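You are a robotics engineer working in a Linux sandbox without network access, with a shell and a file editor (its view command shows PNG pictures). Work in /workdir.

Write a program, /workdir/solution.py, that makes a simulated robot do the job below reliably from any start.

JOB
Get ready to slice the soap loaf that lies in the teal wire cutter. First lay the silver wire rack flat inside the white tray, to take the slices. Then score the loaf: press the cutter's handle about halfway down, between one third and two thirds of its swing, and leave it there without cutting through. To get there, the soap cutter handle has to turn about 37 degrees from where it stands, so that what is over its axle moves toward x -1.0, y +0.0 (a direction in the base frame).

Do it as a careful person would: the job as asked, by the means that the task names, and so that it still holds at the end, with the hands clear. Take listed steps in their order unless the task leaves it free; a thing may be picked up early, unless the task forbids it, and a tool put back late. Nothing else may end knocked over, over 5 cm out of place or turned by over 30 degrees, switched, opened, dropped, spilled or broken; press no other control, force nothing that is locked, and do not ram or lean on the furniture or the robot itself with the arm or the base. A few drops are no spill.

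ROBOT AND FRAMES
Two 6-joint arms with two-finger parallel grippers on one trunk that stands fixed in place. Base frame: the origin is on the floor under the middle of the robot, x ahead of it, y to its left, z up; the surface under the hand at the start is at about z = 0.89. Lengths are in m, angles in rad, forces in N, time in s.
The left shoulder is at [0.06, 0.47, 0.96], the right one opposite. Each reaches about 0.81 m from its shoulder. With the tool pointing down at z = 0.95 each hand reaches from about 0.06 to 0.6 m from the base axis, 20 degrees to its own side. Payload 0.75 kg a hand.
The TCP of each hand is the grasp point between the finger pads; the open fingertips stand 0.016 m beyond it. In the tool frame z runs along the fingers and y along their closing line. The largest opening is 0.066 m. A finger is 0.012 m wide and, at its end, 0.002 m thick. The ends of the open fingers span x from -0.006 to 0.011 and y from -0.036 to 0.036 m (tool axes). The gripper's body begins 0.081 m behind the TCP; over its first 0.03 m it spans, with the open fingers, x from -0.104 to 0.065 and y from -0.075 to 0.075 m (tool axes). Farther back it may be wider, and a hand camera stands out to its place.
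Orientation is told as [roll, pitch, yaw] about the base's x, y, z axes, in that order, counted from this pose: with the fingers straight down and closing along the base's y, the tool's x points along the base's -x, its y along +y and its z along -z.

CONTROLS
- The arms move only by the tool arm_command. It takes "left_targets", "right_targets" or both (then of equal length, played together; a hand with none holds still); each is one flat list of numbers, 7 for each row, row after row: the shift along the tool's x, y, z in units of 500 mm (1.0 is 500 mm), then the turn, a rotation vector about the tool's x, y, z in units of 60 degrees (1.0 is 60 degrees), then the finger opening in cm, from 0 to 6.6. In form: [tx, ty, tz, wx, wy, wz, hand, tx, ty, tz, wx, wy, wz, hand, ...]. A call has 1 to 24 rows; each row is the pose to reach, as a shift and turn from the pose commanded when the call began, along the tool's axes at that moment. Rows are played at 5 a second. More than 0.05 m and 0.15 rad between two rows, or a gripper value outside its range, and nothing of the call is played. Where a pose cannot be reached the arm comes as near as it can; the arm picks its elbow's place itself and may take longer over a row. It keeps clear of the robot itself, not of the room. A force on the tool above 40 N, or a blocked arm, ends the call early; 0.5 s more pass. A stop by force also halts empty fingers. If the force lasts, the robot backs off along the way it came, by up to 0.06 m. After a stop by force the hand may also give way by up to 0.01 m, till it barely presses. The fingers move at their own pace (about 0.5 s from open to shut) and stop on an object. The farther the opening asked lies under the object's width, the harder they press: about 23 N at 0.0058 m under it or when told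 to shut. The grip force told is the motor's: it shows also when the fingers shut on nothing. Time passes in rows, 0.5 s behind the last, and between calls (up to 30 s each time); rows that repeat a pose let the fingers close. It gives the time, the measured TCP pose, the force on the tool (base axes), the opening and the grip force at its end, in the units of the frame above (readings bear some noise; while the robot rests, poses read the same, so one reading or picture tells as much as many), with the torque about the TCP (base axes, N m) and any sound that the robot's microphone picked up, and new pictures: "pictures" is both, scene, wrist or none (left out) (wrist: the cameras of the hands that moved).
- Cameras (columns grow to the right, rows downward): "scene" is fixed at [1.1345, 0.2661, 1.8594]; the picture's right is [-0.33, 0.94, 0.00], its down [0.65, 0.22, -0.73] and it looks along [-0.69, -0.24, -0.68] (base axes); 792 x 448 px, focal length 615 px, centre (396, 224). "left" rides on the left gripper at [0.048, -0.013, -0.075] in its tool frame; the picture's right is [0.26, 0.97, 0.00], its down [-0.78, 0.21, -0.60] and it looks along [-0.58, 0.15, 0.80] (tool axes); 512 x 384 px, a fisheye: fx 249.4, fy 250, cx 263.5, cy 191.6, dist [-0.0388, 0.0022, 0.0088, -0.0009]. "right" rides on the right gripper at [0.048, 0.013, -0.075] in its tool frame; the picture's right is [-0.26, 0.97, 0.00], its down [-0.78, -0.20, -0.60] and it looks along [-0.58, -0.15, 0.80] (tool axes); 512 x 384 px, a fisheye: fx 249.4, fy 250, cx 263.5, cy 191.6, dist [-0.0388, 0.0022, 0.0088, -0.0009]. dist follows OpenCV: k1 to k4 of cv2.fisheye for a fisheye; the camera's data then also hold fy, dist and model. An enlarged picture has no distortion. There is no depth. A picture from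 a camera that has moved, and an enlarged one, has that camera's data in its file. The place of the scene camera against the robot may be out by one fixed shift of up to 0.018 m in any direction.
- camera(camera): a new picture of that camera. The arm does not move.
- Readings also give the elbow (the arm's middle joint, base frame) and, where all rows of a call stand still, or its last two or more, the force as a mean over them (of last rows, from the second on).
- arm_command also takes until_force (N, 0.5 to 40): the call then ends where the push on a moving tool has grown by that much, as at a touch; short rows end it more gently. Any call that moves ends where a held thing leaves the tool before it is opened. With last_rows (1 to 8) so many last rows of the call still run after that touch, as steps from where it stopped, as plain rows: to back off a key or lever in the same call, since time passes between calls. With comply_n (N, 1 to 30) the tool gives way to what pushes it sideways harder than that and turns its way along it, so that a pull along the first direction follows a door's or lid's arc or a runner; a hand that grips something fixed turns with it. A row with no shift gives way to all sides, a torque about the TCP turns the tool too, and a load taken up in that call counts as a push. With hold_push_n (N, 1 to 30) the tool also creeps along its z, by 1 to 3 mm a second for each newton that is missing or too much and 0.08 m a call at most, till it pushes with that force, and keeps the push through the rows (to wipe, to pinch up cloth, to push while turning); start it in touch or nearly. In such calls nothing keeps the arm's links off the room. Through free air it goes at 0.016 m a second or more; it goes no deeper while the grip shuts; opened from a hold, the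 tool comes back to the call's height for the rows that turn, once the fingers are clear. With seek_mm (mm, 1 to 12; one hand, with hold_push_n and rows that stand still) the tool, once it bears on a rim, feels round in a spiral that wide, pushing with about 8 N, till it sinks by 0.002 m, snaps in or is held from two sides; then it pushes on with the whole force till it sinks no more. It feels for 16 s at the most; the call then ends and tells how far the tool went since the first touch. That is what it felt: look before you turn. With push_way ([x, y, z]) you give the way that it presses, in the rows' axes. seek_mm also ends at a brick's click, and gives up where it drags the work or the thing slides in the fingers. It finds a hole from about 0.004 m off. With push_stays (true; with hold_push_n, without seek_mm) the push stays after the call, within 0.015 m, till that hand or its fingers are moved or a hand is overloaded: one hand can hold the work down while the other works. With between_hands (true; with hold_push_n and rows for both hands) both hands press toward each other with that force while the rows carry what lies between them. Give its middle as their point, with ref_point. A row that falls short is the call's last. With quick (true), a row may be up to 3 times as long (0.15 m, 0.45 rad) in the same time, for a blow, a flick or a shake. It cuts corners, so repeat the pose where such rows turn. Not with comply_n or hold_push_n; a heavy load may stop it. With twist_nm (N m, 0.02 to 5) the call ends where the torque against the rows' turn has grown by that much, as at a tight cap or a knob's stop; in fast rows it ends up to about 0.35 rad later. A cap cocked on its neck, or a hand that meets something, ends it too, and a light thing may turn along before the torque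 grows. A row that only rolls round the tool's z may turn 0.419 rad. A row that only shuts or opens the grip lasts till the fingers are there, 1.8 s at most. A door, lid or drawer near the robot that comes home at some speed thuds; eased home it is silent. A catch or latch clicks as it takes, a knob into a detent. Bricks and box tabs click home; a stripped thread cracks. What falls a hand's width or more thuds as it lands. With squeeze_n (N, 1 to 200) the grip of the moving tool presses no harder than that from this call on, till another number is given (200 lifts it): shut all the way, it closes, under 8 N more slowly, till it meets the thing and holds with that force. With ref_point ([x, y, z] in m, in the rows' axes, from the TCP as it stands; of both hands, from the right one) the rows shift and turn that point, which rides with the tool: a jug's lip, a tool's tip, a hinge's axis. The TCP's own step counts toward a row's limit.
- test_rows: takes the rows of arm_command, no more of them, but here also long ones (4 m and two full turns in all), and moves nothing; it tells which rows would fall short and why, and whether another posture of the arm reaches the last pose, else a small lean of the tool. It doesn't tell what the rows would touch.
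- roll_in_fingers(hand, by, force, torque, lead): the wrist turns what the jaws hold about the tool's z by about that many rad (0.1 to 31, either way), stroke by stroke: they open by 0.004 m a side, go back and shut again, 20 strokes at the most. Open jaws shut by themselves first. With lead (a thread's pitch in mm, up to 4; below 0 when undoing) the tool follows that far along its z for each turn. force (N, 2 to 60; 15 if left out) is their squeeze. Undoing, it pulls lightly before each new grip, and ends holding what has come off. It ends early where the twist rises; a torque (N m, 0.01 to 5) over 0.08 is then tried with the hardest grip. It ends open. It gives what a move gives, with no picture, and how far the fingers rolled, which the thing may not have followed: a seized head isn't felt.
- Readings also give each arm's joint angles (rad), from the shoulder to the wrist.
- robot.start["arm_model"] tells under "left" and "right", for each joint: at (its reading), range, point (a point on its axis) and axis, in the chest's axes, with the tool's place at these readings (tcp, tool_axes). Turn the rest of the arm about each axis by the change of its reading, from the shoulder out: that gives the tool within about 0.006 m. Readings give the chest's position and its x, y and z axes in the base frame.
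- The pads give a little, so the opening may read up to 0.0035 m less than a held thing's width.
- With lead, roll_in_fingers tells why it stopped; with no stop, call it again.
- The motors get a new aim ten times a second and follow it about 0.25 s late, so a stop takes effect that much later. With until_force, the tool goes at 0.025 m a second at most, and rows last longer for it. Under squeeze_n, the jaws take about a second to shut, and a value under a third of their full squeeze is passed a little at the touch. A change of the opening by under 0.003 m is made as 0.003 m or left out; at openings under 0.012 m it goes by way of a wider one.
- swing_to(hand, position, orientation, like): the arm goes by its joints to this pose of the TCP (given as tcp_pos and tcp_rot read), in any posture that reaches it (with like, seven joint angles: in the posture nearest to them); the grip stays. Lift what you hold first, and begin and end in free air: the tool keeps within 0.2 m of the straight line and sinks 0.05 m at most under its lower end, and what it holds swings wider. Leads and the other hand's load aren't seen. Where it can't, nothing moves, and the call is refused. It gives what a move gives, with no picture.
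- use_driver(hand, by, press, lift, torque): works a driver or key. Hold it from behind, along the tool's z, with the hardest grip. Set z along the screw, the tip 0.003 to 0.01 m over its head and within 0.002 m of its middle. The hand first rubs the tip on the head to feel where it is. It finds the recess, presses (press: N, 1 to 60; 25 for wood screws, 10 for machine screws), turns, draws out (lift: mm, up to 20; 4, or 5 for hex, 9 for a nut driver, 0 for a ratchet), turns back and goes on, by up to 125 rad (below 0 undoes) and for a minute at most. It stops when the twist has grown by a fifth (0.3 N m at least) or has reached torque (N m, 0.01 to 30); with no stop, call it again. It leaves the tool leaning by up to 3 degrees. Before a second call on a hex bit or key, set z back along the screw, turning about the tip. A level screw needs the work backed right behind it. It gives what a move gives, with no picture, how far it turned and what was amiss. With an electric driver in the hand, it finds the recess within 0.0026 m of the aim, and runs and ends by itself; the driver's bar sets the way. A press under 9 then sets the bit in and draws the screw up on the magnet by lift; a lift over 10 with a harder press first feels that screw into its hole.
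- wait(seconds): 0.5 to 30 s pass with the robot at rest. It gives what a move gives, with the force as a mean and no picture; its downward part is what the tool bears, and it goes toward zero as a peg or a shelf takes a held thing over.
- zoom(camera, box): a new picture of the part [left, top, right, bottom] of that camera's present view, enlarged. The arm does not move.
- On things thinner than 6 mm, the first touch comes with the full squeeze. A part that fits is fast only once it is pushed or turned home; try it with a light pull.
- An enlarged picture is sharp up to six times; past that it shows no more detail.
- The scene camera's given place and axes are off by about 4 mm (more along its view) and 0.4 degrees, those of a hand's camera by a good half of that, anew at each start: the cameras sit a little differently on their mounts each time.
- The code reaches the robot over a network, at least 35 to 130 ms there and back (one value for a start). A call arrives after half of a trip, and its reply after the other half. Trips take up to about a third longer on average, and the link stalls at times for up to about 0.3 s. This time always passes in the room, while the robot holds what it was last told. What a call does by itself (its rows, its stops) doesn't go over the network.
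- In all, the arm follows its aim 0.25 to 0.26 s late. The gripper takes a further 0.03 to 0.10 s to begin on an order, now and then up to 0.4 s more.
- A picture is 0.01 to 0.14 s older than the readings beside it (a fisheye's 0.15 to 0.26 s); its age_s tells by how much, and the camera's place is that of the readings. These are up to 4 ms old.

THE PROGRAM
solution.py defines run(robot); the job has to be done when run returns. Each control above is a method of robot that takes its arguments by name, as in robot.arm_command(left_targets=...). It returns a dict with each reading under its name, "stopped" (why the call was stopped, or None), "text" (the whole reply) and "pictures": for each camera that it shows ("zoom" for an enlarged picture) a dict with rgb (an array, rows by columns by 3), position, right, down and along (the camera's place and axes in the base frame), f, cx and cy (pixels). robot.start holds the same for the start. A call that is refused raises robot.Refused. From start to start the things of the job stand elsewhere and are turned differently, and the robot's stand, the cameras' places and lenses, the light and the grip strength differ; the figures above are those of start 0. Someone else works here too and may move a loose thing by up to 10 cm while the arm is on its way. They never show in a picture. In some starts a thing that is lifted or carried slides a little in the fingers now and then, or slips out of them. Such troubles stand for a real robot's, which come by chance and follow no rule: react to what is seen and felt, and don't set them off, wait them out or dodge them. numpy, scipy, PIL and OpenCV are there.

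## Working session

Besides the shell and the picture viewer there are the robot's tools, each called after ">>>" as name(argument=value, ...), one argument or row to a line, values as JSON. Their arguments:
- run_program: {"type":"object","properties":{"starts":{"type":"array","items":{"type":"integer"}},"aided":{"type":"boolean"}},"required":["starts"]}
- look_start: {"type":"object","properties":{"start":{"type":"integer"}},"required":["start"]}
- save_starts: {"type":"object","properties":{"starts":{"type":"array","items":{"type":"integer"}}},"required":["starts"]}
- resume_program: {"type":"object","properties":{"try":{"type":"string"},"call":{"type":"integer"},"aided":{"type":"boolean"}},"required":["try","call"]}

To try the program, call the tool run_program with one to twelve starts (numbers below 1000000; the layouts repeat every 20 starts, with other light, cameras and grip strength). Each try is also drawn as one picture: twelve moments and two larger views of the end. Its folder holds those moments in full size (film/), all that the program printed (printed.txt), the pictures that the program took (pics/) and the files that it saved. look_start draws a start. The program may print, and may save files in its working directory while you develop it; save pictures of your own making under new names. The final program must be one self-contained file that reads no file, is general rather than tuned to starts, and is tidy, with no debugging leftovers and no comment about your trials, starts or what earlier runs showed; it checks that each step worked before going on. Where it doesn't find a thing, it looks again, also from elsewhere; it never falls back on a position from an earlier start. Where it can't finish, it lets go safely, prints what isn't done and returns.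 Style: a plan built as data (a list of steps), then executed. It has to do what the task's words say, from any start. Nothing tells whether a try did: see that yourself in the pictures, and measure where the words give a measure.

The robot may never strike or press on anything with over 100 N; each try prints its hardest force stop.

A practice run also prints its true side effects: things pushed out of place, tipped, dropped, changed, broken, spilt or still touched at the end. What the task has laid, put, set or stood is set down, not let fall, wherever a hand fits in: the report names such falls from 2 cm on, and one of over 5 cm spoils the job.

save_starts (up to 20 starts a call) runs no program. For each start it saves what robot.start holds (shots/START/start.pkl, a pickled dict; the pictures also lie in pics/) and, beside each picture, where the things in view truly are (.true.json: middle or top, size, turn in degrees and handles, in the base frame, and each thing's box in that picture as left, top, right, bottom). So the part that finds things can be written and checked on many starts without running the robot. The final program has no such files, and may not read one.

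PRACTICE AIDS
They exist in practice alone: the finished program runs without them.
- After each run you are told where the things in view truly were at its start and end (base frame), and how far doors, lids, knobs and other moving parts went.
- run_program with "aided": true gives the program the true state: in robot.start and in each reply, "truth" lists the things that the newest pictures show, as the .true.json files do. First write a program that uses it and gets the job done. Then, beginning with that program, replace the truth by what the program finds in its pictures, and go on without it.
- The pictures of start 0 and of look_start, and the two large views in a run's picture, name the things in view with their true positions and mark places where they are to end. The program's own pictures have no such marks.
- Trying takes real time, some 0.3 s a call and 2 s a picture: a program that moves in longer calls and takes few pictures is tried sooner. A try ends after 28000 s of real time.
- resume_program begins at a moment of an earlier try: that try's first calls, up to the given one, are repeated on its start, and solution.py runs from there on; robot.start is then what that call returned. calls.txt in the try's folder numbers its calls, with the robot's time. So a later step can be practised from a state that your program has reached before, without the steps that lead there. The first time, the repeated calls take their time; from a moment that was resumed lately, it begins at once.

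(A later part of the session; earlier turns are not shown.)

View /workdir/runs/025_start107/film.png

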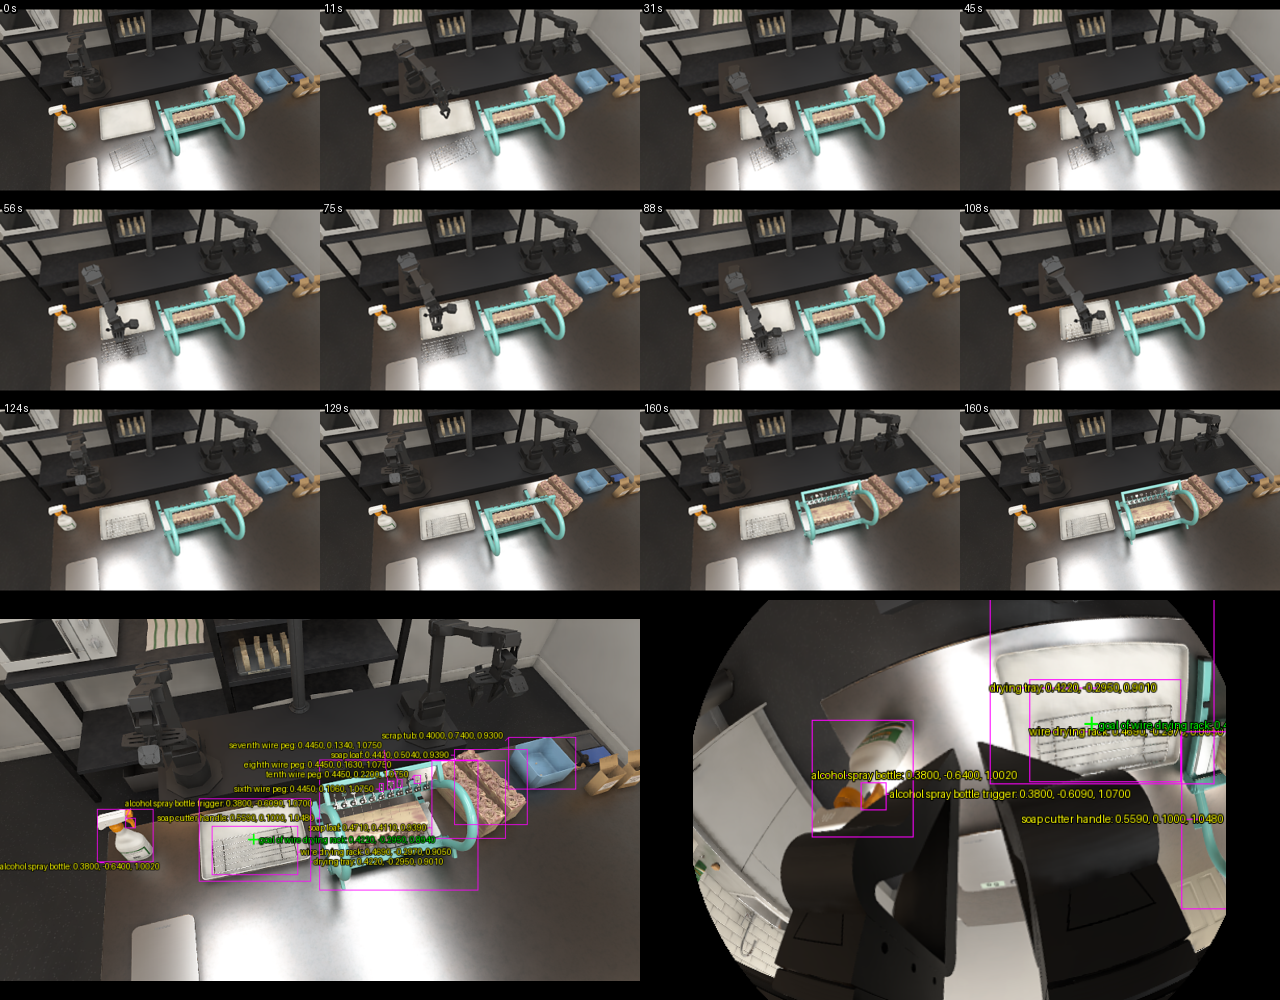

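View /workdir/runs/025_start109/film.png

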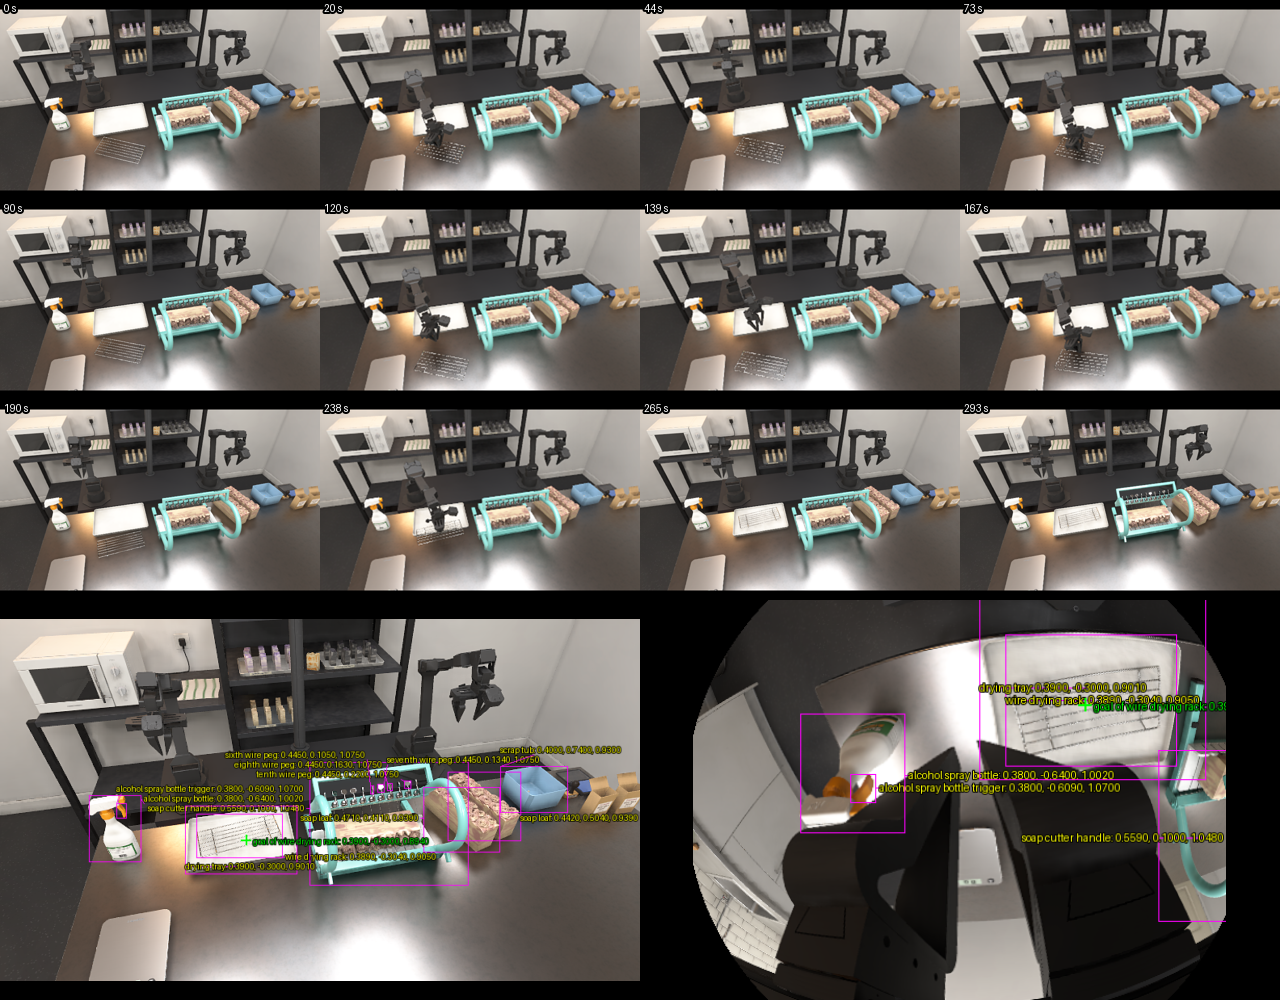

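```bash
cd /workdir && ls runs/025_start107 runs/025_start107/film runs/025_start107/pics && cat p3_rack.py
```

```text
runs/025_start107:
calls.txt
film
film.png
pics
printed.txt
solution.py

runs/025_start107/film:
00_0s.png
01_11s.png
02_31s.png
03_45s.png
04_56s.png
05_75s.png
06_88s.png
07_108s.png
08_124s.png
09_129s.png
10_160s.png
11_160s.png

runs/025_start107/pics:
000_left.json
000_left.png
000_right.json
000_right.png
000_scene.json
000_scene.png
001_scene.json
001_scene.png
002_zoom.json
002_zoom.png
006_right.json
006_right.png
009_right.json
009_right.png
011_right.json
011_right.png
014_right.json
014_right.png
016_right.json
016_right.png
019_right.json
019_right.png
021_right.json
021_right.png
024_right.json
024_right.png
026_right.json
026_right.png
027_zoom.json
027_zoom.png
028_zoom.json
028_zoom.png
045_scene.json
045_scene.png
046_zoom.json
046_zoom.png
050_right.json
050_right.png
053_right.json
053_right.png
055_right.json
055_right.png
058_right.json
058_right.png
060_right.json
060_right.png
063_right.json
063_right.png
064_zoom.json
064_zoom.png
065_zoom.json
065_zoom.png
070_right.json
070_right.png
074_right.json
074_right.png
079_right.json
079_right.png
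089_scene.json
089_scene.png
090_zoom.json
090_zoom.png
091_scene.json
091_scene.png
093_left.json
093_left.png
096_left.json
096_left.png
098_left.json
098_left.png
108_scene.json
108_scene.png


# ---------------------------------------------------------------- holds

RACK_Z = TABLE_Z + RACK_HEIGHT
TRAY_Z = TABLE_Z + TRAY_HEIGHT
ANY_TURN = np.radians(np.arange(0, 180, 2))
RACK_BORDER = np.r_[grid(RACK_HALF_LENGTH * np.linspace(-1, 1, 11), [-RACK_HALF_WIDTH, RACK_HALF_WIDTH], [0]),
                    grid([-RACK_HALF_LENGTH, RACK_HALF_LENGTH], [-0.02, 0.02], [0])]
CARRY_LIFT = 0.035
LEAST_WIRE_WIDTH = 0.001


def turns_near(yaw, degrees):
    return yaw + np.radians(np.arange(-degrees, degrees + 1, 2))


def beyond_rim(tray, points):
    """How far each point lies outside the tray's rim; below zero inside it."""
    return (np.abs(tray.inverse()(points)[..., :2]) - TRAY_HALF).max(-1)


class Pinch:
    """A hold on the rack's middle wire or on its frame, so far along it, leaning from this side.

    Held at its very middle the rack hangs level and can be lifted; held elsewhere it can only be slid.
    """

    BITE = 0.0075

    def __init__(self, by_frame, side, along, lean):
        self.side, self.along, self.lean = side, along, lean
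        self.point = np.array([along, side * RACK_HALF_WIDTH if by_frame else 0, 0])
        self.lifts = not self.point.any()
        self.opening = 0.02 if by_frame else 0.013
        # how far the fingertips pass the first wire that they meet
        self.depth = self.BITE + (0 if by_frame else WIRE_SPACING * np.sin(lean))

    @staticmethod
    def choices(by_frame, places, most_lean):
        return [Pinch(by_frame, side, along, lean) for side in (-1, 1) for along in places
                for lean in np.radians(np.arange(0, most_lean + 1, 3))]

    def axes(self, rack, pitch, flip):
        """The tool's axes when it also leans along the wires by pitch."""
        inward = np.array([0, -self.side, 0])
        z = np.cos(pitch) * (np.sin(self.lean) * inward - np.cos(self.lean) * UP) + [np.sin(pitch), 0, 0]
        y = flip * (np.cos(self.lean) * inward + np.sin(self.lean) * UP)
        return rack.R @ np.column_stack([np.cross(y, z), y, z])

    def seat(self, rack, R, back=0.0):
        """The tool with these axes when it is so far short of having the wire between its fingertips."""
        return Pose(rack(self.point) - R @ [0.004, 0, 0.016 - self.BITE + back], R)

    def swung(self, held, rotvec):
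        """The rack's place in the tool, turned about the pinched point (in the rack's axes)."""
        return held @ Pose(self.point - turn(rotvec) @ self.point, turn(rotvec))

    def squared(self, held):
        """The rack's place in the tool once the squeeze has rolled it square to the fingers."""
        return self.swung(held, [np.arctan(held.R[1, 2] / held.R[1, 1]), 0, 0])


def plan_pinch(arm, rack, goal, pinches, tray, cutter):
    """The most upright of these pinches that takes the rack to its goal, with the tool's axes; or None."""
    options = []
    for pinch in pinches:
        on_rim = abs(beyond_rim(tray, rack(pinch.point))) < 0.015
        for pitch in np.radians(np.arange(-39, 40, 3)):
            cost = pitch ** 2 + 2 * pinch.lean ** 2 + 4 * abs(pinch.along) + on_rim
            options += [(cost, pinch, pitch, flip) for flip in (-1, 1)]
    end = Pose.flat(*goal.p + CARRY_LIFT * UP, rack.yaw + wrap_half(goal.yaw - rack.yaw))
    best, least = None, np.inf
    for cost, pinch, pitch, flip in sorted(options, key=lambda o: o[0]):
        if cost > least:
            break
        seat = pinch.seat(rack, pinch.axes(rack, pitch, flip))
        if angle_between(seat.R, arm.aim.R) > 2 or angle_between(seat.R, arm.park.R) > 2.3:
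            continue
        if not (arm.reaches(seat, 0.582) and arm.reaches(seat.shifted(-0.03 * seat.R[:, 2]), 0.592)):
            continue
        last = end @ pinch.squared(seat.inverse() @ rack).inverse()
        later = [seat.nudged(seat.to(last) / 2), last]
        headroom = rack.inverse()(seat(BODY_CORNERS))[:, 2].min()
        room = min(cutter.distance(pose(BODY_CORNERS)) for pose in [seat, *later])
        cost += 10 * max(0, 0.025 - headroom) + 10 * max(0, 0.04 - room) + 0.02 * abs(arm.wrist_angles(seat)[2])
        if cost < least and headroom > 0.008 and room > 0.01 and all(arm.reaches(pose, 0.61) for pose in later):
            best, least = (pinch, seat.R), cost
            DEBUG["plan"] = (pinch.lifts, pinch.side, pinch.along, round(np.degrees(pitch)), round(np.degrees(pinch.lean)), flip, round(headroom, 3), round(room, 3))
    return best


def nearer_place(arm, rack, tray, cutter):
    """Where to slide the rack so that it can be lifted: nearer to the arm, clear of the tray and the cutter."""
    def room(pose):
        return np.array([beyond_rim(tray, pose(RACK_BORDER)).min() - 0.01, cutter.distance(pose(RACK_BORDER))])

    needed = np.minimum(room(rack) - 0.001, 0.02)
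    best, least = rack, np.inf
    for shift in grid(0.01 * np.arange(-24, 1), 0.02 * np.arange(-3, 3), [0]):
        for swing in wrap_half(tray.yaw - rack.yaw) * np.array([0, 0.5, 1]):
            path = [Pose(rack.p + share * shift, turn(share * swing * UP) @ rack.R) for share in (0.25, 0.5, 0.75, 1)]
            reach = np.linalg.norm((path[-1].p - arm.shoulder)[:2])
            cost = max(reach, 0.56) + 0.2 * np.abs(shift).sum() + 0.02 * abs(swing)
            if cost < least and all((room(pose) >= needed).all() for pose in path):
                best, least = path[-1], cost
    return best


def bar_hold(cutter, along):
    """The left tool's pose on the handle's bar: from above and behind, with its camera looking along the bar."""
    rise, slant = np.radians([50, 25])
    z = np.array([np.sin(rise) * np.cos(slant), -np.sin(slant), -np.cos(rise) * np.cos(slant)])
    y = np.array([np.cos(rise), 0, np.sin(rise)])
    return Pose(cutter.handle(BAR + [0, along, 0]), cutter.pose.R @ np.column_stack([np.cross(y, z), y, z]))


# ---------------------------------------------------------------- the job

WORK_AREA = np.array([0.52, -0.25, 0.0])
CUTTER_AREA = np.array([0.6, 0.15, AXLE_Z])
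LOOKOUTS = np.array([[0.1, 0.15, 0], [0.0, 0.2, 0], [0.05, 0.29, 0]])  # ahead of and inward from the parked hand


class Job:
    """What the robot knows of the things, and the steps that it can take.

    The tray and the cutter are kept as the scene camera has them, the rack as the right arm has it.
    """

    def __init__(self, robot):
        self.robot = robot
        self.left, self.right = Arm(robot, "left"), Arm(robot, "right")
        self.overview = self.cutter = self.tray = self.rack = None
        self.offset = np.zeros(3)  # from the scene camera's frame to the right arm's
        self.pinch = self.axes = self.target = self.held = None
        self.along = self.handle_seen = None

    # ------------------------------------------------------------ looking

    def scene(self):
        self.overview = View(self.robot.camera(camera="scene")["pictures"]["scene"])

    def close_up(self, middle, radius):
        """An enlarged scene picture of the level disc round middle."""
        ring = middle + radius * np.array([[np.cos(a), np.sin(a), 0] for a in np.arange(0, 6.28, 0.4)])
        pixels, size = self.overview.project(ring), self.overview.rgb.shape[1::-1]
        low = np.clip(pixels.min(0), 0, np.subtract(size, 60))
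        high = np.clip(pixels.max(0), low + 60, size)
        return View(self.robot.zoom(camera="scene", box=[int(v) for v in (*low, *high)])["pictures"]["zoom"])

    def find(self, name, search, arm, middle):
        """Search the scene picture, then enlarged parts of it, then this hand's pictures from several places."""
        found = search(self.overview)
        for shift in ([0, 0, 0], [0.12, -0.12, 0], [0.12, 0.12, 0]):
            found = found or search(self.close_up(middle + shift, 0.3))
        if found:
            return found
        try:
            for lookout in LOOKOUTS:
                arm.go(arm.park.shifted(lookout * [1, -np.sign(arm.shoulder[1]), 1]), grip=MAX_OPEN)
                view, _ = arm.look()
                view.pose = view.pose.shifted(-self.offset)
                found = search(view)
                if found:
                    return found
        finally:
            arm.withdraw(arm.park)
        raise Trouble(f"the {name} is not to be seen")

    def find_cutter(self):
        def search(view):
            guesses = [Cutter(Pose.flat(*CUTTER_AREA, yaw), share * SWING)
                       for yaw in np.radians(np.arange(-30, 31, 10)) for share in (1, 0.85, 0.7, 0.55, 0.4)]
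            shifts = grid(0.02 * np.arange(-10, 11), 0.02 * np.arange(-18, 19), [0])
            return search_cutter(view, guesses, shifts, FROM_AFAR if view.fisheye else STANDING)

        self.scene()
        self.cutter = self.find("cutter", search, self.left, CUTTER_AREA)
        note("cutter", show(self.cutter.pose), round(np.degrees(self.cutter.angle), 1), DEBUG["cutter"])

    def survey(self):
        """Find the cutter, the tray and the rack."""
        self.find_cutter()
        tray_area, rack_area = WORK_AREA + [-0.06, 0, TRAY_Z], WORK_AREA + [0.04, 0, RACK_Z]

        def tray_in(view):
            return search_tray(view, tray_area, 0.36, ANY_TURN, FREE if view.fisheye else LEVEL)

        def rack_in(view):
            heights, slack = (0.012 * np.arange(-1, 3), FREE) if view.fisheye else ([0], TILTED)
            return search_rack(view, rack_area, 0.36, ANY_TURN, heights, slack)

        tray = self.find("tray", tray_in, self.right, tray_area)
        tray = Pose.flat(*tray.p[:2], TRAY_Z, tray.yaw)
        close = self.close_up(tray.p, 0.24)
        self.tray = search_tray(close, tray.p, 0.03, turns_near(tray.yaw, 4)) or tray
        note("tray", show(tray), show(self.tray), DEBUG["tray"])
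        rack = (self.pinch and search_rack(close, self.rack_goal().p - self.offset, 0.13, ANY_TURN, [0], TILTED)
                or self.find("rack", rack_in, self.right, rack_area))
        self.rack = rack.shifted(self.offset)
        note("rack in scene", show(rack), DEBUG["rack"], "beyond rim", self.over_rim().max().round(3))

    def follow_tray(self):
        """Look whether the tray is still where it was, and find it anew if not."""
        close = self.close_up(self.tray.p, 0.32)
        if not fit_tray(close, [self.tray]):
            self.tray = search_tray(close, self.tray.p, 0.13, ANY_TURN) or self.tray
            note("tray MOVED", show(self.tray), DEBUG["tray"])

    def see_rack(self, wide=False):
        """Find the rack with the right hand's camera. Gives the tool's pose in that picture."""
        view, tool = self.right.look()
        nearby = [self.rack.shifted(self.rack.R @ by) for by in grid([0], 0.005 * np.arange(-4, 5), [-0.006, 0, 0.006])]
        heights = 0.009 * np.arange(-3, 4)
        rack = ((not wide and fit_rack(view, nearby, FREE))
                or search_rack(view, self.rack.p, 0.05, turns_near(self.rack.yaw, 10), heights, FREE)
                or search_rack(view, self.rack.p, 0.16, ANY_TURN, heights[1::2], FREE))
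        if rack is None:
            raise Trouble("the hand's camera does not see the rack")
        self.rack = rack
        note("rack", show(self.rack), DEBUG["rack"])
        return tool

    # ------------------------------------------------------------ the rack

    def over_rim(self):
        return beyond_rim(self.tray.shifted(self.offset), self.rack(RACK_BORDER))

    def rack_crosses_rim(self):
        return self.over_rim().min() < 0 < self.over_rim().max()

    def rack_lies_in_tray(self):
        return self.over_rim().max() < -0.012 and self.rack.tilt < np.radians(7)

    def rack_goal(self):
        return Pose.flat(*self.tray.p[:2], RACK_Z + TRAY_FLOOR, self.tray.yaw).shifted(self.offset)

    def above_tray(self, z, R):
        """A place where the right hand can turn freely."""
        return Pose([*self.rack_goal().p[:2], z], R)

    def choose_pinch(self):
        """Plan to lift the rack into the tray or, where it lies too far out for that, to slide it nearer."""
        tray = self.tray.shifted(self.offset)
        cutter = Cutter(self.cutter.pose.shifted(self.offset), self.cutter.angle)
        nearer = nearer_place(self.right, self.rack, tray, cutter)
        slides = Pinch.choices(True, [-0.055, -0.03, 0, 0.03, 0.055], 54) + Pinch.choices(False, [-0.095, 0.095], 21)
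        if np.linalg.norm(nearer.p - self.rack.p) < 0.035:
            slides = []
        for pinches, target in [(Pinch.choices(False, [0], 15), self.rack_goal()), (slides, nearer),
                                (Pinch.choices(False, [0], 33), self.rack_goal())]:
            found = plan_pinch(self.right, self.rack, target, pinches, tray, cutter)
            if found:
                self.target, (self.pinch, self.axes) = target, found
                note("plan", DEBUG["plan"], show(self.target))
                return
        raise Trouble("the rack is out of reach")

    def reach_over_rack(self):
        arm = self.right
        for k in range(4):
            self.choose_pinch()
            over = arm.drawn_in(self.pinch.seat(self.rack, self.axes, 0.04).shifted((0.04 if k else 0.07) * UP), 0.586)
            way = arm.aim.to(over)
            if k > 1 and np.linalg.norm(way[:3]) < 0.03 and np.linalg.norm(way[3:]) < 0.25:
                return
            detour = [self.above_tray(1.08, over.R)] if k == 0 or np.linalg.norm(way[3:]) > 0.8 else []
            if k == 0:
                detour.insert(0, self.above_tray(1.16, arm.aim.R))
            arm.go(*detour, over, grip=MAX_OPEN)
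            self.see_rack(wide=k == 0)
        self.choose_pinch()

    def enter_rack(self):
        """Steer the open fingers round the wire by the hand's camera."""
        arm, pinch, planned = self.right, self.pinch, self.rack
        hover = pinch.depth + 0.007
        arm.go(pinch.seat(self.rack, self.axes, hover + 0.012), grip=pinch.opening, step=0.015)
        for _ in range(18):
            tool = self.see_rack()
            if np.linalg.norm(self.rack.p - planned.p) > 0.03 or angle_between(self.rack.R, planned.R) > 0.17:
                raise Trouble("the rack has moved")
            x, y, z = tool.inverse()(pinch.seat(self.rack, tool.R).p)
            note("   miss", (1000 * np.array([x, y, z])).round(1), "lean", np.degrees(np.arcsin(tool.R.T @ self.rack.R[:, 2])).round())
            in_gap = abs(y) < pinch.opening / 2 - 0.001
            lined_up = abs(y) < pinch.opening / 5 and abs(x) < 0.005 and z < hover + 0.007
            if in_gap and abs(z) < 0.0025 and abs(x) < 0.007:
                return
            if in_gap or z > pinch.depth + 0.003:
                advance = z if lined_up or z < pinch.BITE else max(z - hover, 0)
                arm.shift(tool.R @ [x, y, advance], step=0.006, hold=2)
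            else:
                arm.shift((0.012 + max(-arm.sag, 0)) * UP, step=0.012, hold=2)
        raise Trouble("the fingers do not get round the wire")

    def pinch_rack(self):
        arm = self.right
        arm.set_grip(0)
        self.held = arm.pose.inverse() @ self.rack
        self.check_hold()
        note("pinched", arm.width, arm.reading["right_finger_force"], show(self.held), (1000 * self.held(self.pinch.point)).round(1))

    def check_hold(self):
        """Feel whether the wire is between the fingers, and look how the rack sits in them."""
        arm, pinch = self.right, self.pinch
        if not LEAST_WIRE_WIDTH < arm.width < 0.005:
            raise Trouble("the wire is not between the fingers")
        view, tool = arm.look()
        seen = fit_rack(view, [tool @ pinch.swung(self.held, [0, tip, 0]) for tip in 0.1 * np.arange(-3, 4)], FREE)
        note("   hold", seen and show(seen), DEBUG["rack"])
        if seen:
            held = tool.inverse() @ seen
            slid = held(pinch.point) - self.held(pinch.point)
            note("   slid", (slid * 1000).round(1), np.degrees(self.held.to(held)[3:]).round(1), arm.width)
            if abs(held(pinch.point)[1]) < 0.004:
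                wire = held.R[:, 0]  # bare wires do not show a shift along them
                self.held = held.shifted(-(slid @ wire) * wire)
        self.rack = arm.pose @ self.held

    def match_frames(self):
        """The pinched rack, seen by both cameras, tells how the scene camera sits against the arm."""
        self.follow_tray()
        expected = Pose.flat(*(self.rack.p - self.offset)[:2], RACK_Z, self.rack.yaw)
        close = self.close_up(expected.p, 0.18)
        seen = search_rack(close, expected.p, 0.04, turns_near(expected.yaw, 8), [0], LEVEL) or expected
        if beyond_rim(self.tray, seen(RACK_BORDER)).min() > -0.006:  # only on the table is its height known
            self.offset = self.rack.p - seen.p
            note("offset", self.offset.round(4), None if seen is expected else show(seen), DEBUG["rack"])

    def bring_rack(self, place):
        """Move the held rack to this place in short legs, making up for the arm's sag on each."""
        arm = self.right
        start, goal = arm.aim, place @ self.held.inverse()
        way = start.to(goal)
        legs = 1 + int(np.linalg.norm(way[:2]) / 0.03)
        for leg in range(1, legs + 4):
            at = start.nudged(way * min(leg / legs, 1))
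            sag = arm.sag_at(Pose([*at.p[:2], arm.aim.p[2]], at.R))
            arm.go(Pose([*at.p[:2], goal.p[2] + np.clip(sag, 0, 0.035)], at.R), step=0.014, hold=1)
            if leg >= legs and arm.pose.p[2] > goal.p[2] - 0.005:
                break
        self.rack = arm.pose @ self.held

    def move_rack(self):
        if self.pinch.lifts:
            self.carry_rack()
        else:
            self.slide_rack()

    def slide_rack(self):
        """Draw the rack over the table to its nearer place, while the hand comes upright."""
        start, squared = self.rack, self.pinch.squared(self.held)
        swing = wrap_half(self.target.yaw - start.yaw)
        roll = (self.held.inverse() @ squared).R
        for share in (0.25, 0.5, 0.75, 1):
            self.held = self.pinch.swung(self.held, Rotation.from_matrix(roll).as_rotvec() / 4)
            shift = share * (self.target.p - start.p) * [1, 1, 0] + 0.003 * UP
            self.bring_rack(Pose(start.p + shift, turn(share * swing * UP) @ start.R))

    def carry_rack(self):
        """Lift the rack and carry it level, low over the rim, to the tray's middle."""
        start, self.held = self.rack, self.pinch.squared(self.held)
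        level = turn(start.yaw * UP) if self.rack_crosses_rim() else start.R
        place = Pose([*start.p[:2], RACK_Z + self.offset[2] + CARRY_LIFT], level)
        for _ in range(16):
            self.bring_rack(place)
            self.check_hold()
            if angle_between(self.rack.R, place.R) > 0.1:
                self.bring_rack(place)
                self.check_hold()
            if angle_between(self.rack.R, place.R) > 0.17:
                raise Trouble("the rack does not hang level")
            if self.held(self.pinch.point)[2] > 0.0135 and not self.rack_crosses_rim():
                raise Trouble("the wire is sliding out of the fingers")
            if np.linalg.norm((self.rack_goal().p - place.p)[:2]) < 0.001:
                self.follow_tray()
            way, swing = (self.rack_goal().p - place.p) * [1, 1, 0], wrap_half(self.tray.yaw - place.yaw)
            if np.linalg.norm(way) < 0.001 and abs(swing) < 0.01:
                return
            moved = place.shifted(np.clip(way, -0.075, 0.075))
            place = Pose(moved.p, turn(np.clip(swing, -0.45, 0.45) * UP) @ moved.R)
            if self.cutter.distance(place(RACK_BORDER) - self.offset) < 0.02 and np.linalg.norm(way) > 0.001:
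                place = moved
        raise Trouble("the rack does not get over the tray")

    def lower_rack(self):
        """Go down till the rack stands: it is at the floor's height, or the hand is held up."""
        arm = self.right
        self.rack = arm.pose @ self.held
        floor = RACK_Z + self.offset[2] + TRAY_FLOOR * (self.over_rim().max() < 0)
        for _ in range(7):
            height = (arm.pose @ self.held).p[2] - floor
            note("height", round(height, 4))
            if height < 0.001 or arm.sag < -0.013 or arm.width < LEAST_WIRE_WIDTH:
                break
            if arm.play(arm.route([arm.aim.shifted(-max(height + arm.sag, 0.005) * UP)], 0.007, 1)):
                break
        arm.play([Pose(arm.pose.p, arm.aim.R)] * 2)

    def leave_rack(self):
        """Set down what the right hand holds, open it and take it out of the way."""
        arm = self.right
        if self.held is not None and arm.width > LEAST_WIRE_WIDTH:
            self.lower_rack()
        self.held = None
        if arm.grip == 0:
            arm.set_grip(0.01)
            if arm.width < 0.005:  # fingers that are wedged between two wires come free when shut
                arm.set_grip(0)
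        if np.linalg.norm(arm.aim.p - arm.park.p) < 0.05:
            return
        out = Pose(arm.pose.p - 0.05 * arm.aim.R[:, 2] + 0.01 * UP, arm.aim.R)
        arm.withdraw(out, step=0.012)
        arm.withdraw(out.shifted(0.05 * UP), self.above_tray(1.08, out.R), self.above_tray(1.16, arm.park.R), arm.park)

    # ------------------------------------------------------------ the handle

    def handle_is_halfway(self):
        return 0.39 < self.cutter.angle / SWING < 0.62

    def bar_miss(self, back):
        """From the left tool to its place this far short of the bar, by the hand's camera."""
        view, tool = self.left.look()
        guesses = [self.handle_seen.tilted(by) for by in grid(*3 * [[0, -0.08, 0.08]])]
        across = 0.008 * np.arange(-5, 6)
        seen = search_cutter(view, guesses, grid(across, [-0.02, 0, 0.02], across), FROM_HAND, least=0.4)
        if seen is None and back > 0:  # right at the bar little else shows, and the look before holds
            raise Trouble("the hand's camera does not see the handle")
        self.handle_seen = seen or self.handle_seen
        note("bar", seen and bar_hold(seen, self.along).p.round(4), DEBUG["cutter"])
        return bar_hold(self.handle_seen, self.along).p - back * tool.R[:, 2] - tool.p

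    def reach_handle(self):
        arm = self.left
        reached = [along for along in (0.06, 0.09, 0.12) if arm.reaches(bar_hold(self.cutter, along), 0.58)]
        self.along, self.handle_seen = min(reached, default=0.13), self.cutter
        hold = bar_hold(self.cutter, self.along)
        if not arm.reaches(hold, 0.6):
            raise Trouble("the handle is out of reach")
        arm.go(hold.shifted(-0.11 * hold.R[:, 2]), grip=MAX_OPEN)
        way = self.bar_miss(0.05)
        for _ in range(4):
            arm.shift(way, step=0.015)
            way = self.bar_miss(0.05)
            if abs(way @ hold.R[:, 1]) < 0.005 and np.linalg.norm(way) < 0.025:
                arm.shift(way + 0.05 * hold.R[:, 2], step=0.012, grip=0.05)
                return
        raise Trouble("the fingers do not line up with the handle")

    def grip_handle(self):
        arm = self.left
        way = self.bar_miss(0)
        way[1] = 0
        if np.linalg.norm(way) > 0.03:
            raise Trouble("the handle is not between the fingers")
        arm.shift(way, step=0.008, hold=2)
        arm.set_grip(0)
        if not 0.008 < arm.width < 0.025:
            raise Trouble("the fingers have not caught the handle")

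    def press_handle(self):
        """Lead the bar along its arc till the hand's own travel shows half of the swing."""
        arm, cutter = self.left, self.cutter
        origin = arm.pose.p - cutter.handle(BAR)

        def angle_at(pose):
            x, _, z = cutter.pose.inverse()(pose.p - origin)
            return np.arctan2(z, -x) - np.arctan2(BAR[2], -BAR[0])

        for _ in range(5):
            left_over = angle_at(arm.pose) - SWING / 2
            note("angle", np.degrees(angle_at(arm.pose)).round(1), arm.width)
            if arm.width < 0.006:
                raise Trouble("the handle has slipped from the fingers")
            if abs(left_over) < np.radians(3.5):
                return
            way = left_over + 0.035 * np.sign(left_over)  # the hand trails its aim
            angles = angle_at(arm.aim) - np.linspace(0, way, 2 + int(abs(way) / 0.035))[1:]
            arc = [Pose(origin + Cutter(cutter.pose, angle).handle(BAR), arm.aim.R) for angle in angles]
            arm.play(arm.route(arc, 0.02, 2))
        raise Trouble("the handle does not come down")

    def leave_handle(self):
        """Open the left hand without a jerk on the handle and take it out of the way."""
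        arm = self.left
        if np.linalg.norm(arm.aim.p - arm.park.p) < 0.05:
            return
        slack = Pose(arm.pose.p + 0.004 * UP, arm.aim.R)
        arm.withdraw(slack, step=0.008)
        arm.set_grip(0.056)
        out = slack.shifted(-0.09 * slack.R[:, 2] + 0.012 * UP)
        arm.withdraw(out, step=0.012)
        arm.withdraw(arm.park)
```

```bash
cd /workdir && cut -c1-260 runs/025_start107/calls.txt | sed -n 24,92p; cat p8_run.py; grep -n "TRAY_\|RACK_HALF" p1_vision.py | head -20
```

```text
24 45.0 s arm_command
25 46.0 s arm_command
26 47.0 s arm_command
27 48.0 s arm_command
28 49.4 s arm_command
29 50.4 s arm_command
30 51.5 s arm_command
31 52.4 s arm_command
32 54.0 s arm_command
33 56.0 s arm_command
34 61.4 s arm_command
35 63.0 s arm_command
36 63.0 s camera
37 65.2 s zoom
38 75.5 s arm_command
39 77.1 s arm_command
40 77.2 s camera
41 80.7 s arm_command
42 80.7 s camera
43 84.6 s arm_command
44 84.7 s camera
45 88.1 s arm_command
46 88.2 s camera
47 91.8 s arm_command
48 91.9 s camera
49 95.0 s arm_command
50 95.1 s camera
51 96.0 s zoom
52 96.1 s zoom
53 98.8 s arm_command
54 100.0 s arm_command
55 101.2 s arm_command
56 101.3 s camera
57 103.2 s arm_command
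58 104.4 s arm_command
59 105.6 s arm_command
60 105.7 s camera
61 107.6 s arm_command
62 108.8 s arm_command
63 110.0 s arm_command
64 110.1 s camera
65 113.0 s arm_command
66 114.0 s arm_command
67 115.0 s arm_command
68 116.6 s arm_command
69 118.4 s arm_command
70 124.0 s arm_command
71 125.0 s arm_command
72 125.1 s camera
73 127.1 s zoom
74 129.3 s camera
75 134.8 s arm_command
76 134.9 s camera
77 138.0 s arm_command
78 138.3 s camera
79 141.2 s arm_command
80 141.3 s camera
81 143.5 s arm_command
82 145.1 s arm_command
83 150.0 s arm_command
84 151.0 s arm_command
85 153.3 s arm_command
86 155.9 s arm_command
87 159.9 s arm_command
88 160.0 s camera


# ---------------------------------------------------------------- the plan

Stage = namedtuple("Stage", "goal look is_done steps let_go attempts")

PLAN = [
    Stage(goal="lay the wire rack flat inside the tray",
          look=Job.survey,
          is_done=Job.rack_lies_in_tray,
          steps=[Job.reach_over_rack, Job.enter_rack, Job.pinch_rack, Job.match_frames, Job.move_rack],
          let_go=Job.leave_rack,
          attempts=10),
    Stage(goal="press the cutter's handle halfway down",
          look=Job.find_cutter,
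          is_done=Job.handle_is_halfway,
          steps=[Job.reach_handle, Job.grip_handle, Job.press_handle],
          let_go=Job.leave_handle,
          attempts=4),
]


def carry_out(job, stage):
    """Look, act and let go, till a look shows that the stage is done or its attempts are used up."""
    for attempts_left in range(stage.attempts, -1, -1):
        try:
            stage.look(job)
            if stage.is_done(job):
                return True
            for step in stage.steps if attempts_left else []:
                note("==", step.__name__)
                step(job)
        except (Trouble, job.robot.Refused) as trouble:
            note("TROUBLE", trouble)
            print(f"Trouble: {trouble}")
        finally:
            stage.let_go(job)
    return False


def run(robot):
    job = Job(robot)
    for index, stage in enumerate(PLAN):
        if not carry_out(job, stage):
            print("Not done: " + "; ".join(later.goal for later in PLAN[index:]))
            return
        print(f"Done: {stage.goal}")
268:RACK_HALF_LENGTH, RACK_HALF_WIDTH, RACK_HEIGHT = 0.125, 0.055, 0.0205
273:    [([-RACK_HALF_LENGTH, y, 0], [RACK_HALF_LENGTH, y, 0], 0.0011) for y in INNER_WIRES]
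274:    + [([-0.12, y, 0], [0.12, y, 0], 0.0016) for y in (-RACK_HALF_WIDTH, RACK_HALF_WIDTH)]
275:    + [([x, -0.05, 0], [x, 0.05, 0], 0.0016) for x in (-RACK_HALF_LENGTH, RACK_HALF_LENGTH)]
293:        wires = [*INNER_WIRES, -RACK_HALF_WIDTH, RACK_HALF_WIDTH]
294:        return (lines_at(long, wires, cell, 2 * RACK_HALF_LENGTH, 0)
295:                + lines_at(short, [-RACK_HALF_LENGTH, RACK_HALF_LENGTH], cell, 2 * RACK_HALF_WIDTH, 1))
327:TRAY_HALF = np.array([0.165, 0.115])
328:TRAY_HEIGHT, TRAY_FLOOR, TRAY_TAPER = 0.021, 0.004, 0.008
335:        out, along = np.eye(3)[axis], np.eye(3)[1 - axis] * (TRAY_HALF[1 - axis] - 0.02)
337:            edge = side * out * TRAY_HALF[axis]
338:            if (camera - edge) @ (side * out * TRAY_HEIGHT - UP * TRAY_TAPER) > 0:
339:                edge = edge - side * out * TRAY_TAPER - UP * TRAY_HEIGHT
349:        floor = np.round(2 * TRAY_HALF / cell).astype(int) - 8 | 1
355:            half, length = TRAY_HALF[1 - axis], 2 * TRAY_HALF[axis]
373:        bands = [outline.points[:, 6] * [*1 + by / TRAY_HALF, 1] for by in (-0.007, 0.007)]
```

```bash
cd /workdir && python -c "
from PIL import Image
d='runs/025_start107/pics/'
fs=['063_right','070_right','074_right','079_right','090_zoom']
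ims=[Image.open(d+f+'.png').convert('RGB').resize((512,384)) for f in fs]
ims.append(Image.open('runs/025_start107/film/07_108s.png').convert('RGB').crop((100,150,450,412)).resize((512,384)))
W=Image.new('RGB',(1536,768))
for i,m in enumerate(ims): W.paste(m,((i%3)*512,(i//3)*384))
W.save('v107.png')
"
```

```text
(no output)
```

View /workdir/v107.png

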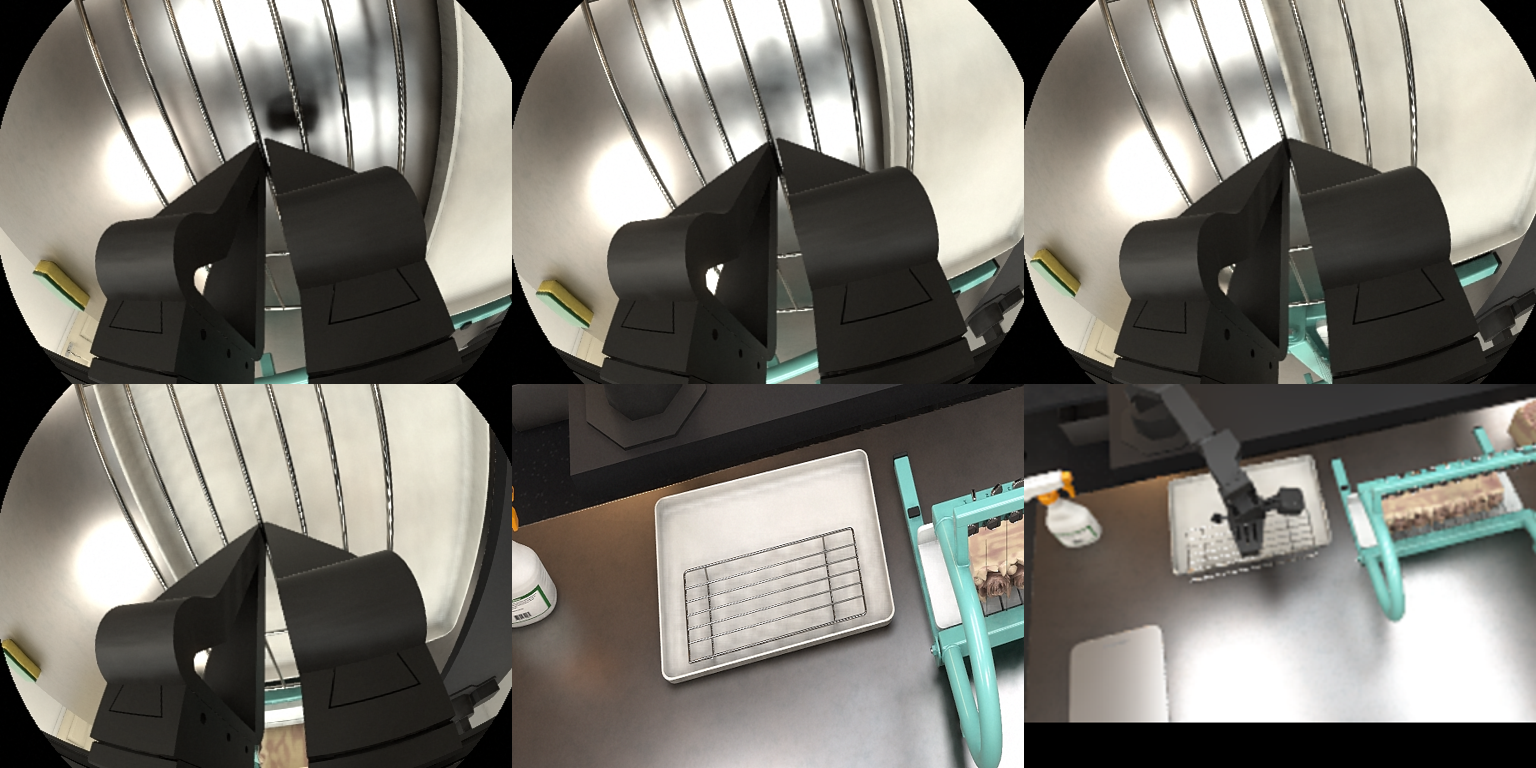

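```bash
cd /workdir && cp solution.py solution_v1_12of12.py && cat p2_arm.py && cat build.sh && cat p9_dev.py && cat summ.py && cat final.py
```

```text
# ---------------------------------------------------------------- the arms

class Trouble(Exception):
    """A step did not work out."""


HAND_DOWN = np.diag([-1.0, 1.0, -1.0])
SHOULDERS = {"left": np.array([0.06, 0.47, 0.96]), "right": np.array([0.06, -0.47, 0.96])}
UPPER_ARM, FOREARM, HAND = 0.306, 0.300, 0.2
BODY_CORNERS = np.array([[x, side * y, -0.081] for side in (-1, 1)
                         for x, y in [(-0.104, 0.025), (-0.035, 0.075), (0.035, 0.075), (0.065, 0.03)]])


class Arm:
    """One arm with its commanded pose (aim), its readings and its camera."""

    def __init__(self, robot, hand):
        self.robot, self.hand, self.reading = robot, hand, robot.start
        self.shoulder = SHOULDERS[hand]
        self.aim = self.pose
        self.park = self.pose.shifted(0.035 * UP)
        self.grip = min(MAX_OPEN, self.width)
        view = View(robot.start["pictures"][hand])
        self.tool_for_camera = view.pose.inverse() @ true_tool(view, self.pose, self.width)

    @property
    def pose(self):
        angles = self.reading[self.hand + "_tcp_rot"]
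        return Pose(self.reading[self.hand + "_tcp_pos"], Rotation.from_euler("xyz", angles).as_matrix() @ HAND_DOWN)

    @property
    def width(self):
        return self.reading[self.hand + "_grip_width"]

    @property
    def sag(self):
        """How far the tool is under its aim."""
        return self.aim.p[2] - self.pose.p[2]

    def stretch(self, pose):
        return np.linalg.norm(pose.p - HAND * pose.R[:, 2] - self.shoulder)

    def sag_at(self, pose):
        """The sag to expect at this next aim: on the way in, the elbow's friction lets the hand sink."""
        stretch = self.stretch(pose)
        inward = stretch < self.stretch(self.aim) - 0.008
        return max(self.sag, 0.09 * (stretch - 0.35)) if inward else self.sag

    def wrist_angles(self, pose):
        """Forearm roll, wrist bend and hand roll at this pose, elbow up."""
        wrist = pose.p - HAND * pose.R[:, 2] - self.shoulder
        d = np.linalg.norm(wrist)
        side = unit(np.cross(UP, wrist))
        droop = np.arccos(min(1, (FOREARM ** 2 + d ** 2 - UPPER_ARM ** 2) / (2 * FOREARM * d)))
        forearm = turn(droop * side) @ wrist / d
        _, y, z = pose.R.T
        hinge = np.cross(forearm, z)
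        return (np.arctan2(z @ side, z @ np.cross(side, forearm)), np.arccos(np.clip(forearm @ z, -1, 1)),
                np.arctan2(np.cross(hinge, y) @ z, hinge @ y))

    def reaches(self, pose, limit):
        if not 0.15 < self.stretch(pose) < limit:
            return False
        roll, bend, twist = self.wrist_angles(pose)
        return abs(roll) < 2.6 and 0.2 < bend < 2.15 and abs(twist) < 2.7

    def drawn_in(self, pose, limit):
        """This pose, brought toward the shoulder till the wrist is no farther from it than limit."""
        wrist = pose.p - HAND * pose.R[:, 2] - self.shoulder
        excess = np.linalg.norm(wrist[:2]) - np.sqrt(max(limit ** 2 - wrist[2] ** 2, 0.01))
        return pose.shifted(-max(excess, 0) * unit(wrist * [1, 1, 0]))

    def route(self, goals, step, hold=0):
        """Rows that lead from the aim straight through these goals, and rest there."""
        poses, at = [], self.aim
        for goal in goals:
            way = at.to(goal)
            n = int(np.ceil(max(np.linalg.norm(way[:3]) / step, np.linalg.norm(way[3:]) / min(0.13, 5 * step), 1)))
            poses += [self.drawn_in(at.nudged(way * k / n), 0.602) for k in range(1, n + 1)]
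            at = goal
        return poses + poses[-1:] * hold

    def play(self, poses, grip=None, **options):
        """Run through these poses. Gives the reason of a stop, or None."""
        self.grip = self.grip if grip is None else float(np.clip(grip, 0, MAX_OPEN))
        for first in range(0, len(poses), 24):
            part, rows = poses[first:first + 24], []
            for pose in part:
                shift, rotvec = self.aim.to(pose).reshape(2, 3) @ self.aim.R
                rows += [*shift / 0.5, *rotvec / (np.pi / 3), round(100 * self.grip, 3)]
            try:
                self.reading = self.robot.arm_command(**{self.hand + "_targets": [float(v) for v in rows]}, **options)
            except self.robot.Refused as refusal:
                return f"refused ({refusal})"
            self.aim, stopped = part[-1], self.reading["stopped"]
            off = self.aim.to(self.pose)
            note_move(self, off, stopped)
            if not stopped and (np.linalg.norm(off[:3]) > 0.05 or np.linalg.norm(off[3:]) > 0.25):
                stopped = "it fell short"
            if stopped:
                self.aim = self.pose
                return stopped
        return None

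    def go(self, *goals, grip=None, step=0.03, hold=3):
        """Move through these goals; a stop on the way is trouble.

        In a stretched arm the joints' friction alone can read as the force limit, so there it goes on once, slowly.
        """
        poses = self.route(goals, step, hold)
        stopped = self.play(poses, grip)
        if stopped and "force" in stopped and self.stretch(self.pose) > 0.52:
            nearest = int(np.argmin([np.linalg.norm(pose.p - self.pose.p) for pose in poses]))
            stopped = self.play(self.route(poses[nearest:], step / 2))
        if stopped:
            raise Trouble(f"the {self.hand} arm was stopped: {stopped}")

    def shift(self, by, **options):
        self.go(self.aim.shifted(by), **options)

    def withdraw(self, *goals, grip=None, step=0.03):
        """Move away through these goals; after a stop, take them up again one by one."""
        if self.play(self.route(goals, step, 1), grip):
            for goal in goals:
                if self.play(self.route([goal], step / 2, 1)):
                    return

        for _ in range(2):
            if not self.play([self.aim] * 4, opening):
                return

    def look(self):
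        """A picture from the hand, and the tool's pose as that picture has it."""
        view = View(self.robot.camera(camera=self.hand)["pictures"][self.hand])
        tool = view.pose @ self.tool_for_camera
        hide_fingers(view, tool, self.width)
        return view, tool
cd /workdir; cat p1_vision.py p2_arm.py p3_rack.py p8_run.py p9_dev.py > solution.py


np.set_printoptions(suppress=True, linewidth=200, legacy="1.25")
LOG = open("log.txt", "w")
def note(*a):
    print(*a, file=LOG, flush=True)
def show(p):
    return f"[{p.p[0]:.4f} {p.p[1]:.4f} {p.p[2]:.4f} rpy {np.degrees(Rotation.from_matrix(p.R).as_euler('ZYX')[::-1]).round(1)}]"
def note_move(self, off, stopped):
    extra = [l for l in self.reading["text"].split("\n") if (":" not in l or "short" in l or "sound" in l or "heard" in l) and l != stopped]
    note(f"  {self.hand[0]} t={self.reading['time_s']} aim {self.aim.p.round(3)} off {(off[:3] * 1000).round()} {np.degrees(off[3:]).round()} d={self.stretch(self.aim):.3f} F={np.round(self.reading[self.hand + '_contact_force'])} w={self.width}", stopped or "", *extra)
import sys,glob,re
for d in sorted(glob.glob(f'runs/{sys.argv[1]}_start*'),key=lambda d:int(d.split('start')[1])):
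    L=open(d+'/log.txt').read().split('\n'); out=[]; n=0; zs=[]; ang=[]
    for l in L:
        if l.startswith('   miss'): n+=1
        if l.startswith('plan'): plan=l.split(')')[0][6:]
        if l.startswith('== enter'): out.append('\n   ['+','.join(plan.replace(' ','').split(',')[:6])+']'); n=0
        if l.startswith('pinched'): out.append(f'n={n} w={l.split()[1]} bite={16-float(l.split("[")[-1].strip(" ]").split()[-1]):.1f}')
        if l.startswith('offset'): out.append('off'+str([round(1000*float(v)) for v in l.split('[')[1].split(']')[0].split()]).replace(' ','')+('?' if 'None' in l else '')); oz=float(l.split('[')[1].split(']')[0].split()[2]); out.append('z:')
        if l.startswith('   hold') and 'z:' in out[-12:] and out[-1][0] not in '\nn': out.append('N' if 'None' in l else str(round(1000*(float(l.split()[3])-0.9105-oz))))
        if l.startswith('height'): out.append('h%d'%round(1000*float(l.split()[1])))
        if l.startswith('TROUBLE'): out.append('!!'+l[8:75])
        if 'passed its limit' in l and not l.startswith('TROUBLE'): out.append('F40')
        if 'out of reach' in l and not l.startswith('TROUBLE'): out.append('OOR')
        if l.startswith('rack in scene'): out.append('rim'+l.split()[-1])
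        if l.startswith('== reach_handle'): out.append('\n   H')
        if l.startswith('bar'): out.append(re.findall(r'\((0\.\d+)',l)[0] if 'None' not in l else 'None')
        if l.startswith('angle'): out.append(l[6:].replace(' ','/'))
    print(d[5:],' '.join(out),'end',[l for l in L if l.startswith('cutter')][-1].split(']]')[1])
import re
src=''.join(open(f).read() for f in ['p1_vision.py','p2_arm.py','p3_rack.py','p8_run.py'])
lines=[l for l in src.split('\n') if not re.match(r'\s*(note\(|note_move\(|DEBUG)',l)]
out='\n'.join(lines)
assert 'DEBUG' not in out and 'note' not in out and 'show(' not in out and 'open(' not in out
compile(out,'solution.py','exec')
open('solution.py','w').write(out)
print(len(lines),'lines; longest',max(map(len,lines)))
```

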